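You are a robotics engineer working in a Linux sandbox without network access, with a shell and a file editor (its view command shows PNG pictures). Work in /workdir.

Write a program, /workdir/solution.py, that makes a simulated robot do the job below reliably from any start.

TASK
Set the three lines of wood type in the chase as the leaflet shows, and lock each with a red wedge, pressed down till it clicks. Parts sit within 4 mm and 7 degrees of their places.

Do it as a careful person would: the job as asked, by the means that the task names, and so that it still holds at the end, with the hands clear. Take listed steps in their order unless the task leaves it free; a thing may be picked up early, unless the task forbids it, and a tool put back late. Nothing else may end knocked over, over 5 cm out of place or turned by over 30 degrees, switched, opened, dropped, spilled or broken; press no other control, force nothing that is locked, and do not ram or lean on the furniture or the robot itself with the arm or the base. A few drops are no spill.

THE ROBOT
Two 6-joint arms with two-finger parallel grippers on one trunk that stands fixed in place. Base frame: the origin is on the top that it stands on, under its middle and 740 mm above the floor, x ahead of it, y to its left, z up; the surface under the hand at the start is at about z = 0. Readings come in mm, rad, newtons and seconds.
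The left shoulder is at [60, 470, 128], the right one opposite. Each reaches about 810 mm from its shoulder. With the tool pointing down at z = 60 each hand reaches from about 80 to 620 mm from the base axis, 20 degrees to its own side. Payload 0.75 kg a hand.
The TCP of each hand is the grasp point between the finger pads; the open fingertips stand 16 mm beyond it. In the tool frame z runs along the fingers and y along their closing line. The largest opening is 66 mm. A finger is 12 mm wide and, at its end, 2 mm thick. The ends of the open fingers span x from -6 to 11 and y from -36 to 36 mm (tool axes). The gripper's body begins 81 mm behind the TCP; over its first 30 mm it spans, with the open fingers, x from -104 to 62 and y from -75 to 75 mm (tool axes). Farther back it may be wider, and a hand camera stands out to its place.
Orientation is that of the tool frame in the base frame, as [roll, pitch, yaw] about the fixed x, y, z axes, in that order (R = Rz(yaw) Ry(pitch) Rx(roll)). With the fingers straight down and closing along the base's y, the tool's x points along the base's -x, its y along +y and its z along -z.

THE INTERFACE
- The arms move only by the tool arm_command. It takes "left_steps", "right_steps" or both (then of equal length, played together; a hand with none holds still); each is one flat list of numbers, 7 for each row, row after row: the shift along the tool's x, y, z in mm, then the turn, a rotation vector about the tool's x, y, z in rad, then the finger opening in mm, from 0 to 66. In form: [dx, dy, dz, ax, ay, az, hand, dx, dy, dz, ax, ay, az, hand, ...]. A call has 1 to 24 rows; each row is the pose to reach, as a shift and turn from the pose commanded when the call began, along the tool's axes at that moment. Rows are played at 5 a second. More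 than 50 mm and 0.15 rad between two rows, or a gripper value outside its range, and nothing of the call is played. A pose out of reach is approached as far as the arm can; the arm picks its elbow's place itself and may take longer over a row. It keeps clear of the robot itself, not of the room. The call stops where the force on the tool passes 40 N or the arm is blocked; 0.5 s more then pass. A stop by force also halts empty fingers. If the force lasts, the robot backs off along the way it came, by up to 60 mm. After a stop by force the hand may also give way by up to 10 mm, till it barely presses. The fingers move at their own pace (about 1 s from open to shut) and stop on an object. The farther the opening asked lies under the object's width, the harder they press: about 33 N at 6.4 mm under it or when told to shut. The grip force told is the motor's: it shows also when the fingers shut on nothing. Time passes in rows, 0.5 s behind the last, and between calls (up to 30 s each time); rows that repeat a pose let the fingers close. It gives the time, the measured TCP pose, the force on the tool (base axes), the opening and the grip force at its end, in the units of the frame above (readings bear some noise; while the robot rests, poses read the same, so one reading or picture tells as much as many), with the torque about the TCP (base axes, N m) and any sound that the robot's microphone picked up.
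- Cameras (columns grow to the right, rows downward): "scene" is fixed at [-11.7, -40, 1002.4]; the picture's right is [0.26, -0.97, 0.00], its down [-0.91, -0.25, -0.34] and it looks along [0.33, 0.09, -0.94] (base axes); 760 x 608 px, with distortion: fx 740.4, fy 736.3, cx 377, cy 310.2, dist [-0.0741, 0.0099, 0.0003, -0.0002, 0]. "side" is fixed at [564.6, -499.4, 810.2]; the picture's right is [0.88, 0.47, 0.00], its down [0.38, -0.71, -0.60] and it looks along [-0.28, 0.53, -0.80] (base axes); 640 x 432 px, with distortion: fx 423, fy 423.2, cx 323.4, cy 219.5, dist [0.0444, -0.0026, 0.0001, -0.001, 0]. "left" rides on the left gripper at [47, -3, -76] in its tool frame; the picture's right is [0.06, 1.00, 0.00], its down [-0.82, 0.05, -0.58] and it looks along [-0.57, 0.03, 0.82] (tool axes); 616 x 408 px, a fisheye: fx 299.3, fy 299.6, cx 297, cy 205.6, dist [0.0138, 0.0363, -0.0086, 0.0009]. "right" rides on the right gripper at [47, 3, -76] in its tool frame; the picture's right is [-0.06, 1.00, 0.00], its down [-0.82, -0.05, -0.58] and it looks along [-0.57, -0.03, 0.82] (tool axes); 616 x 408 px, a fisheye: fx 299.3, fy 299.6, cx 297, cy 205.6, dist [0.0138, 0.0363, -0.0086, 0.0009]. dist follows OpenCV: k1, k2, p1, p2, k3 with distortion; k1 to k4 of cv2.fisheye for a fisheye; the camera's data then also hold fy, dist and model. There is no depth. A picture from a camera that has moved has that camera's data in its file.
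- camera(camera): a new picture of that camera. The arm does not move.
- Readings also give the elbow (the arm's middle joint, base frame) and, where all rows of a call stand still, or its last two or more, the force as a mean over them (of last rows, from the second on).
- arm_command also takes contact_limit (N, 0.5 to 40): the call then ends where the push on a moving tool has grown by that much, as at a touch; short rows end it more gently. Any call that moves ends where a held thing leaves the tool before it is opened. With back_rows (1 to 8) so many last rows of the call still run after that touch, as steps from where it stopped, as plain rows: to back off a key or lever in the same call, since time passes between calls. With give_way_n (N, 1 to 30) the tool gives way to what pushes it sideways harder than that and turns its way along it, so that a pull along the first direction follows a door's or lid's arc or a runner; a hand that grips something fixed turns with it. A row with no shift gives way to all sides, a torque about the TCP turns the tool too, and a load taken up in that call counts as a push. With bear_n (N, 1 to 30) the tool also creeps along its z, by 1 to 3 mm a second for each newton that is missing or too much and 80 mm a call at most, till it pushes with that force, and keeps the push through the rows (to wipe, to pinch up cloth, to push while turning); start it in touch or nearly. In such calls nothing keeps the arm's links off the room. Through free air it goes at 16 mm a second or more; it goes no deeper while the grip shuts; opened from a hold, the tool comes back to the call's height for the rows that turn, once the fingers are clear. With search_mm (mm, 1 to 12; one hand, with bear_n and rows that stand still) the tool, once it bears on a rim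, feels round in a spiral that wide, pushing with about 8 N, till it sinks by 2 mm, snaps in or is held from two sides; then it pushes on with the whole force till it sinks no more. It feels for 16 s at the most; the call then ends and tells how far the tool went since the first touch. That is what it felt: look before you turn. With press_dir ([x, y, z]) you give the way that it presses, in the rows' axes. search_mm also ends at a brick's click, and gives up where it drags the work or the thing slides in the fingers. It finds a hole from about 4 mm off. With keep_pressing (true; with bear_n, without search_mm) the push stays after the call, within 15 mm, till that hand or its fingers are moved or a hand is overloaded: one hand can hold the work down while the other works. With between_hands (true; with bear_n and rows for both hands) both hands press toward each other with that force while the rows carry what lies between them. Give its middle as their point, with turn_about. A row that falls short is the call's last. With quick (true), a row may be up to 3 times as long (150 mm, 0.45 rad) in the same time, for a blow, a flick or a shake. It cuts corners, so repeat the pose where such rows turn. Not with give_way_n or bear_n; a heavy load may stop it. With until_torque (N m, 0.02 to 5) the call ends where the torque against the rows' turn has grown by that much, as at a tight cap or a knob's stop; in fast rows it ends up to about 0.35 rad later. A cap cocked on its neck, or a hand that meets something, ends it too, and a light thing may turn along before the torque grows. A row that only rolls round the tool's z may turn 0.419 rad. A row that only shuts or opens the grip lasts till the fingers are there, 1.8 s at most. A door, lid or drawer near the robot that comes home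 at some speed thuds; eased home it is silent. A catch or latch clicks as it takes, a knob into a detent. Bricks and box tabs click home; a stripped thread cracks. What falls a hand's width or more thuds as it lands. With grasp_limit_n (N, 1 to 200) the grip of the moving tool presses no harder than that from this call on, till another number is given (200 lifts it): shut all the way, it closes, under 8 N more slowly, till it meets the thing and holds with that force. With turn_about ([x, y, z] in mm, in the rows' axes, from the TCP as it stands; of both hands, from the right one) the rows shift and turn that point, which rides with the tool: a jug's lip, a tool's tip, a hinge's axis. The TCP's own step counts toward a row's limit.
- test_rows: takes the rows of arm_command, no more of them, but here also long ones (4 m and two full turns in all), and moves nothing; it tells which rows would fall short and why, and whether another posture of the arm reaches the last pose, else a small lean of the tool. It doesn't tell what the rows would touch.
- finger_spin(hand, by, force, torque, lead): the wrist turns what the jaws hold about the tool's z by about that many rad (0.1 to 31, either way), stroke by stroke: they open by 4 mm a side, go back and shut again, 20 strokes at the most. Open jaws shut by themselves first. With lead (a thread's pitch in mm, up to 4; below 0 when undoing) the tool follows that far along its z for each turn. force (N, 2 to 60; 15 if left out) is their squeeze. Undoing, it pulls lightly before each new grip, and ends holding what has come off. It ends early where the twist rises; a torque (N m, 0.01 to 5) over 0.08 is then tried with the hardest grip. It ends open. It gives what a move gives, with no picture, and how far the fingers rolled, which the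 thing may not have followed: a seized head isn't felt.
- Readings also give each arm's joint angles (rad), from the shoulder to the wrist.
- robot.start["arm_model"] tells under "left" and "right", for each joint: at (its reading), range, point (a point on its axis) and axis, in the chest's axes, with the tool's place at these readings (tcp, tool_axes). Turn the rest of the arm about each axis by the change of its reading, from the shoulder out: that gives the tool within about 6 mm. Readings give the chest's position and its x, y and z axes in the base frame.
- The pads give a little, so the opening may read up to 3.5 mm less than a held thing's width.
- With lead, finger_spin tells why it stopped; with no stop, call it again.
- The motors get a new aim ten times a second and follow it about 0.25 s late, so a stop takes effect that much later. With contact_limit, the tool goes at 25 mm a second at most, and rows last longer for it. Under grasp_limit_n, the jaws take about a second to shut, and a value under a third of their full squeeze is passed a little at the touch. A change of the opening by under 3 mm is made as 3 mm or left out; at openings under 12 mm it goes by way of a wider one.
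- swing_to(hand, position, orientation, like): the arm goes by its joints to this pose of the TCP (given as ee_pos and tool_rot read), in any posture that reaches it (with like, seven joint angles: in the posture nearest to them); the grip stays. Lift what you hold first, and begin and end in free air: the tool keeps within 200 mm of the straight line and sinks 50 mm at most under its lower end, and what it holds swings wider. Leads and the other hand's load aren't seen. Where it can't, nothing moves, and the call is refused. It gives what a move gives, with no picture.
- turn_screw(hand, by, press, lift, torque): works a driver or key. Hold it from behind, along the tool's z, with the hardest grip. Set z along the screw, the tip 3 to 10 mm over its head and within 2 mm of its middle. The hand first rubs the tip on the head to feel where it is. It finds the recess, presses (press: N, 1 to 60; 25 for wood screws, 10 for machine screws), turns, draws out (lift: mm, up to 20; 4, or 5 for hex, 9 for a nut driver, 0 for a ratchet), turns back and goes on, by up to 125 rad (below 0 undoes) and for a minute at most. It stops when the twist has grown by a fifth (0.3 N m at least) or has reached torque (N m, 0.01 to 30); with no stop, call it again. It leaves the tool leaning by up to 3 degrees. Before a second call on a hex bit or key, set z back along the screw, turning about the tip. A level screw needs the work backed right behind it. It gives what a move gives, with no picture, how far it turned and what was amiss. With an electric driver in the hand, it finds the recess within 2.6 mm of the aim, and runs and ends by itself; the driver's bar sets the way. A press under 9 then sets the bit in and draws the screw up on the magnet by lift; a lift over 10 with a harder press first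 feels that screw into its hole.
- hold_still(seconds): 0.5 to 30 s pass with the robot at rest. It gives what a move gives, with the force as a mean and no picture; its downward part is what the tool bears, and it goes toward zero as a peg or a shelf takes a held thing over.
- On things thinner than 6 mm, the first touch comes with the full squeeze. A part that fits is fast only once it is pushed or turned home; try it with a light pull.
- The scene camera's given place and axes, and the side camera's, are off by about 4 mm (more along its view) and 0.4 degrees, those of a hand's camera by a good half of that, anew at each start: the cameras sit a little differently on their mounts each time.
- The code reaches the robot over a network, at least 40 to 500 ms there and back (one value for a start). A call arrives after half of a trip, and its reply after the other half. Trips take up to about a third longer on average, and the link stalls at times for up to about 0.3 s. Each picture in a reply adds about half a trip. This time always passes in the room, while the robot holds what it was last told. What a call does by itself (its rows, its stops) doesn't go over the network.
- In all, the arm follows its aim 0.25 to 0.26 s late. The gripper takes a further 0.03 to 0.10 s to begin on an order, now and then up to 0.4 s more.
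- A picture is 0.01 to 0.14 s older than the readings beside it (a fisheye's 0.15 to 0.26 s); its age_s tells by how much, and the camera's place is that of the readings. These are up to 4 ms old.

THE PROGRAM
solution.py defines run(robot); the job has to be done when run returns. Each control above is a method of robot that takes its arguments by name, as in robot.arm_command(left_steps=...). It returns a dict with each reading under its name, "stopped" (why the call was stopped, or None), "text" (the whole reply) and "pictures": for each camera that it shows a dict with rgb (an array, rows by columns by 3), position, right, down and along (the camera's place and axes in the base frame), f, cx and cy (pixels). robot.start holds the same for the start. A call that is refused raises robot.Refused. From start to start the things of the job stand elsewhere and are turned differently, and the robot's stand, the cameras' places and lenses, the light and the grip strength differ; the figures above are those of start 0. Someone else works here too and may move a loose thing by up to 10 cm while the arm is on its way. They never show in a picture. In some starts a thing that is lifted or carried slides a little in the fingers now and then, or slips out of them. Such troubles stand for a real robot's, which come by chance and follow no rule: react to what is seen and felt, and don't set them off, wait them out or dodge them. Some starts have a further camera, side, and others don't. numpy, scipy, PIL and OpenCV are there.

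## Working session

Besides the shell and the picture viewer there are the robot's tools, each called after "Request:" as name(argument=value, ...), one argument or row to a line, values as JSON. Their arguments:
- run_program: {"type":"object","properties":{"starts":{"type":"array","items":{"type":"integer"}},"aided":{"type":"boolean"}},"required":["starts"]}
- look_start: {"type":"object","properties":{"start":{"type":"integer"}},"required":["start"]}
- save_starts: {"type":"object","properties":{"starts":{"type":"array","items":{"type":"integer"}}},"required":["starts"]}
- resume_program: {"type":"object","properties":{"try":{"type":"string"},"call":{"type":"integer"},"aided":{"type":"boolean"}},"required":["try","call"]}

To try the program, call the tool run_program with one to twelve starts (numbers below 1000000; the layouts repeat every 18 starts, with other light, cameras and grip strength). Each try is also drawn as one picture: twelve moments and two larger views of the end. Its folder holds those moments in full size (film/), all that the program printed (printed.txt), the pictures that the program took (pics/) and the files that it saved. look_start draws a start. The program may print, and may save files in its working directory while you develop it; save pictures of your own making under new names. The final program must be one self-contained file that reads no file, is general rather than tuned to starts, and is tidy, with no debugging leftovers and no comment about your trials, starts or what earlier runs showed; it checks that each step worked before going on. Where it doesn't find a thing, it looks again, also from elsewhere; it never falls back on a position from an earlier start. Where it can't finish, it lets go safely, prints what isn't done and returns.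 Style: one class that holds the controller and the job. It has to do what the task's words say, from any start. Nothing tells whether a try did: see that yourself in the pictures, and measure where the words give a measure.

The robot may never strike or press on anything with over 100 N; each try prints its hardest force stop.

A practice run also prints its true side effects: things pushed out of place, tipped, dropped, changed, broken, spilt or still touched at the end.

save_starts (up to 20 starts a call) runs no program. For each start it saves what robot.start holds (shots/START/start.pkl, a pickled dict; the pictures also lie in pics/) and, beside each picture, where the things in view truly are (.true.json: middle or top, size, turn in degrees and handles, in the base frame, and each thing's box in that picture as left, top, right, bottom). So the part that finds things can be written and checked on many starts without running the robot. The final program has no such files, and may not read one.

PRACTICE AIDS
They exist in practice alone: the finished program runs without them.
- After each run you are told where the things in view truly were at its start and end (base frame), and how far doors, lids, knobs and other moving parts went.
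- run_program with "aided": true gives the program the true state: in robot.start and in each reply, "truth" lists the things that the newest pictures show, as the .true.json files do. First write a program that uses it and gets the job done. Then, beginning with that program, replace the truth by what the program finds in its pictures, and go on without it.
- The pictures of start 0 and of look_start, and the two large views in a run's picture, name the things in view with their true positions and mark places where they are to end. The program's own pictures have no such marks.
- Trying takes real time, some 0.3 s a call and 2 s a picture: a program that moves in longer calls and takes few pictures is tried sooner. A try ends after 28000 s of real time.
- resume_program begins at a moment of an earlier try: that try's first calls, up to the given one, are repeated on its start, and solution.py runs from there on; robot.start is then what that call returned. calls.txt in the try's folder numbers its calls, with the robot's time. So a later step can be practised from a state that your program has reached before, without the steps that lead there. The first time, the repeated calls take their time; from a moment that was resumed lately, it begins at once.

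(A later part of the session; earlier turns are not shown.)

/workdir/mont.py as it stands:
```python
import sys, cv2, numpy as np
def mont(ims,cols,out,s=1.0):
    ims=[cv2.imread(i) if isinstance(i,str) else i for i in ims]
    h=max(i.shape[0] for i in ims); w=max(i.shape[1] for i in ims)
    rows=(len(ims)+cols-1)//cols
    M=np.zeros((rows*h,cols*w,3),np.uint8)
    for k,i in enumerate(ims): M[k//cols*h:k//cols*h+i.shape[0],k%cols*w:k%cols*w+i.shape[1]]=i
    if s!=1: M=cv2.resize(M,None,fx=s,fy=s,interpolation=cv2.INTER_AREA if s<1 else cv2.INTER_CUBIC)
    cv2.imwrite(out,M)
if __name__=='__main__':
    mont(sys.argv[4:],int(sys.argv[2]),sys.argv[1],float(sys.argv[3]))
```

View /workdir/tmp/a.png

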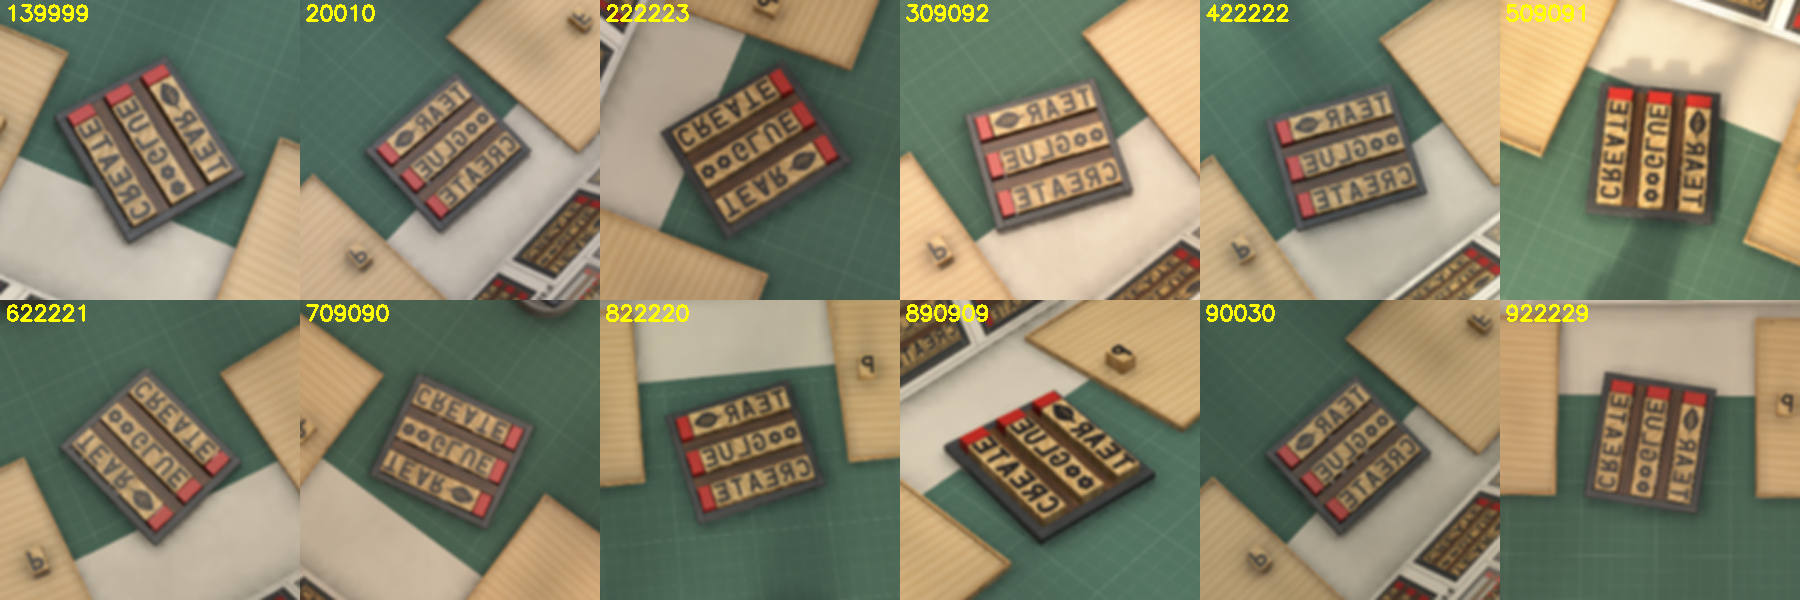

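```bash
cd /workdir && for d in runs/031_* runs/032_*; do echo "$d $(tail -1 $d/calls.txt) pics=$(ls $d/pics/*.png | wc -l) scene=$(ls $d/pics/*scene.png | wc -l)"; done; python3 - <<'EOF'
import numpy as np
for s in (622221,890909,509091,922229):
    t=np.array([float(l.split()[1]) for l in open(f'runs/032_start{s}/calls.txt') if l.split()[0].isdigit()])
    d=np.diff(t); i=np.argsort(-d)[:10]; print(s,[(int(k+2),round(d[k],1)) for k in sorted(i)], np.median(d))
EOF
cat pc.py | head -30
```

```text
runs/031_start111121 519 1000.5 s arm_command pics=138 scene=7
runs/031_start14599 532 1185.8 s arm_command pics=142 scene=7
runs/031_start204812 487 1167.3 s arm_command pics=134 scene=7
runs/031_start28604 545 1146.3 s arm_command pics=146 scene=7
runs/031_start345681 528 1141.6 s arm_command pics=145 scene=8
runs/031_start39999 552 1275.3 s arm_command pics=148 scene=7
runs/031_start52402 530 1191.9 s arm_command pics=144 scene=7
runs/031_start567892 519 1049.6 s arm_command pics=138 scene=7
runs/031_start66011 557 1177.9 s arm_command pics=146 scene=7
runs/031_start7002 645 1423.2 s arm_command pics=161 scene=7
runs/031_start777773 563 1168.9 s arm_command pics=146 scene=7
runs/031_start90006 579 1272.4 s arm_command pics=154 scene=7
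runs/032_start139999 516 1084.3 s arm_command pics=138 scene=7
runs/032_start20010 533 1076.3 s arm_command pics=139 scene=7
runs/032_start222223 518 1069.7 s arm_command pics=138 scene=7
runs/032_start309092 523 1157.1 s arm_command pics=141 scene=7
runs/032_start422222 536 1113.2 s arm_command pics=142 scene=7
runs/032_start509091 507 1053.0 s arm_command pics=139 scene=7
runs/032_start622221 577 1402.3 s arm_command pics=153 scene=7
runs/032_start709090 540 1043.0 s arm_command pics=140 scene=7
runs/032_start822220 529 1038.8 s arm_command pics=136 scene=7
runs/032_start890909 589 1197.0 s arm_command pics=148 scene=7
runs/032_start90030 520 1052.6 s arm_command pics=138 scene=7
runs/032_start922229 540 1127.8 s arm_command pics=142 scene=7
622221 [(67, np.float64(6.2)), (435, np.float64(7.6)), (439, np.float64(6.7)), (445, np.float64(6.2)), (458, np.float64(6.1)), (460, np.float64(7.1)), (468, np.float64(6.1)), (488, np.float64(6.7)), (524, np.float64(6.1)), (535, np.float64(7.1))] 2.0
890909 [(17, np.float64(5.5)), (26, np.float64(5.5)), (49, np.float64(5.6)), (290, np.float64(6.4)), (382, np.float64(5.6)), (400, np.float64(5.7)), (450, np.float64(5.6)), (452, np.float64(6.7)), (493, np.float64(5.6)), (545, np.float64(6.5))] 1.6499999999999773
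509091 [(230, np.float64(7.0)), (266, np.float64(5.3)), (321, np.float64(5.5)), (358, np.float64(5.4)), (386, np.float64(5.5)), (410, np.float64(5.5)), (412, np.float64(7.1)), (426, np.float64(6.8)), (466, np.float64(6.7)), (501, np.float64(5.5))] 1.6999999999999886
922229 [(50, np.float64(5.7)), (66, np.float64(5.7)), (68, np.float64(5.4)), (97, np.float64(5.4)), (245, np.float64(5.5)), (409, np.float64(5.4)), (419, np.float64(5.5)), (421, np.float64(6.9)), (456, np.float64(5.7)), (492, np.float64(6.1))] 1.7000000000000455
"""python3 pc.py RUN ids: small crops of the program's pictures"""
import sys,cv2,glob
from mont import mont
from replay import picfiles
F=picfiles(glob.glob(f'runs/{sys.argv[1]}*')[0]); ims=[]
for i in sys.argv[2:]:
    i=min(F,key=lambda k:abs(k-int(i))); im=cv2.imread(F[i])[:260,70:540].copy(); cv2.putText(im,'%d'%i,(5,20),0,.7,(0,255,255),2); ims.append(im)
mont(ims,2 if len(ims)<5 else 3,'tmp/a.png')
```

View /workdir/runs/032_start622221/film.png

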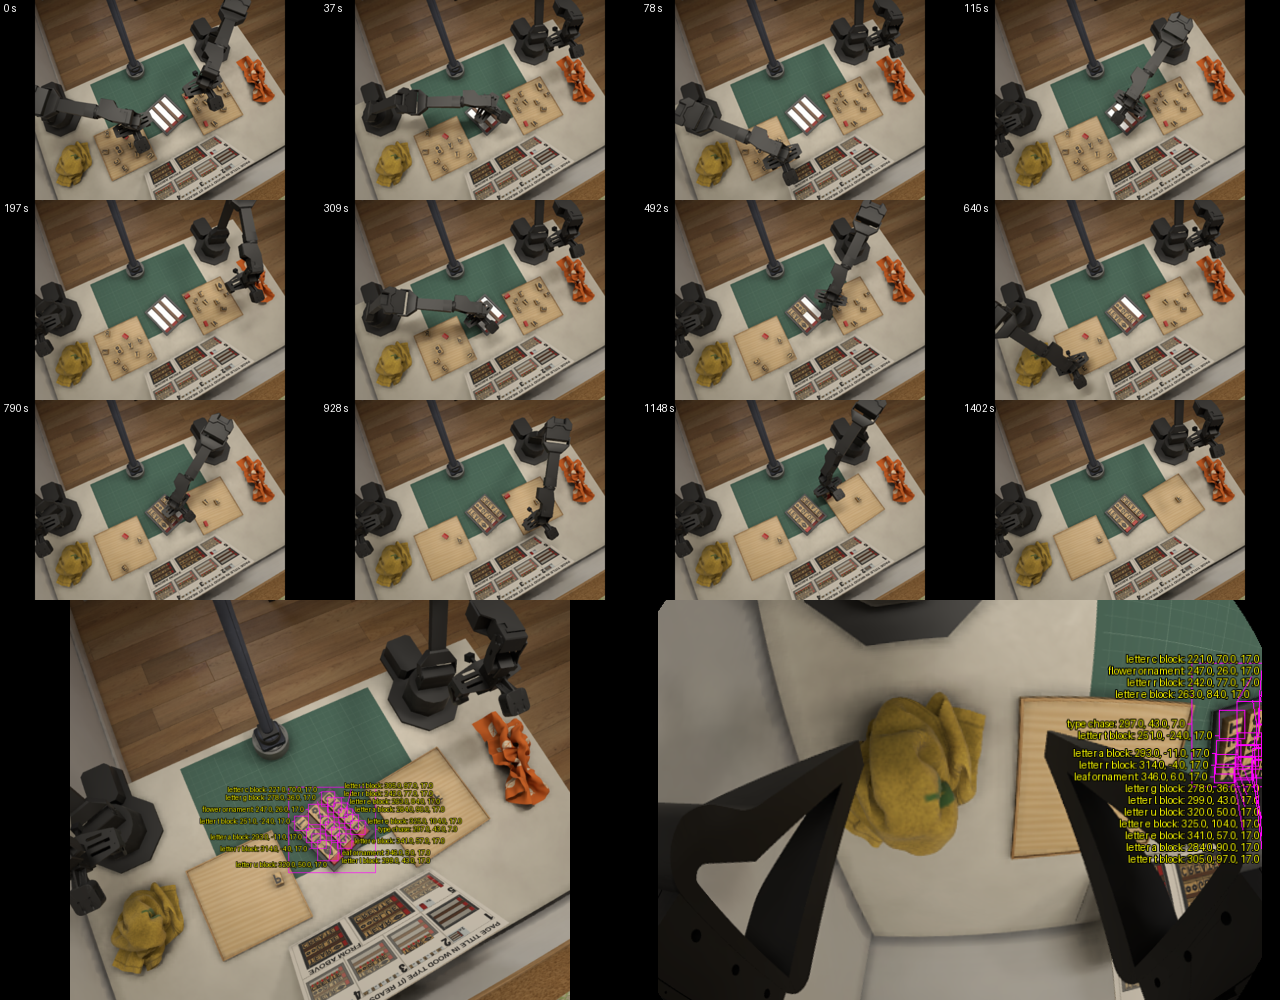

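View /workdir/runs/032_start890909/film.png

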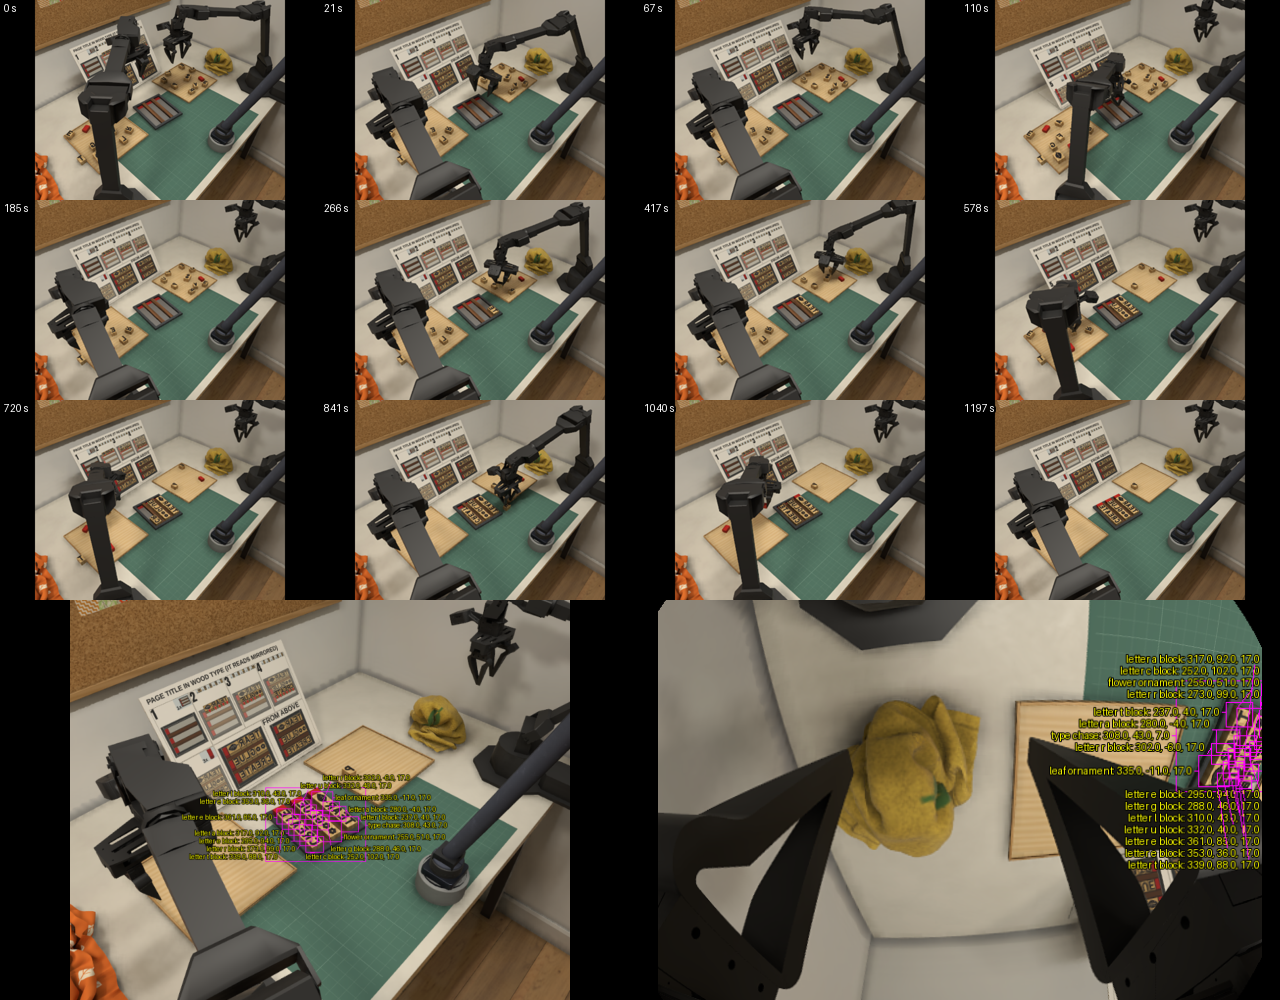

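```bash
cd /workdir && ls runs/032_start622221/film && python3 - <<'EOF'
import cv2,glob
from mont import mont
fs=sorted(glob.glob('runs/032_start622221/film/*.png')); ims=[]
for i in (0,6,8,9,10,11):
    a=cv2.imread(fs[i]); h,w=a.shape[:2]
    im=cv2.resize(a[int(.45*h):int(.98*h),int(.15*w):int(.7*w)],None,fx=2,fy=2,interpolation=cv2.INTER_CUBIC)
    cv2.putText(im,fs[i].split('/')[-1],(5,20),0,.7,(0,255,255),2); ims.append(im)
mont(ims,3,'tmp/a.png')
EOF
```

```text
00_0s.png
01_37s.png
02_78s.png
03_115s.png
04_197s.png
05_309s.png
06_492s.png
07_640s.png
08_790s.png
09_928s.png
10_1148s.png
11_1402s.png
```

View /workdir/tmp/a.png

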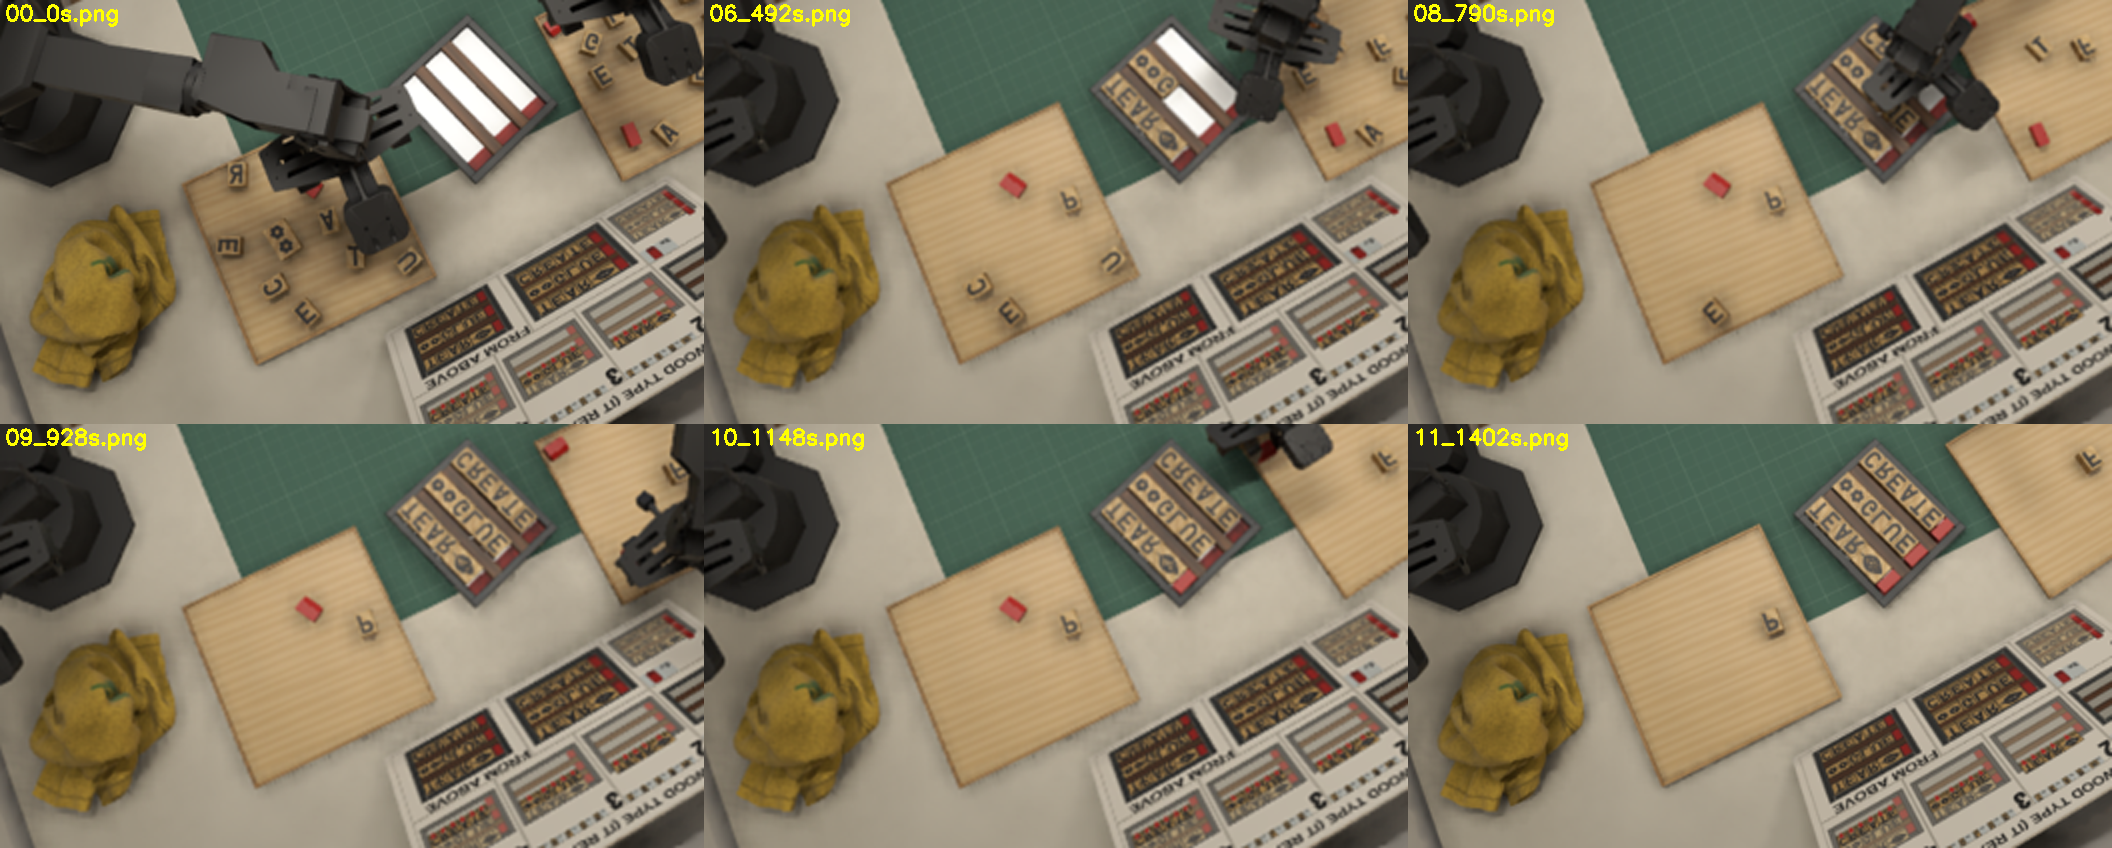

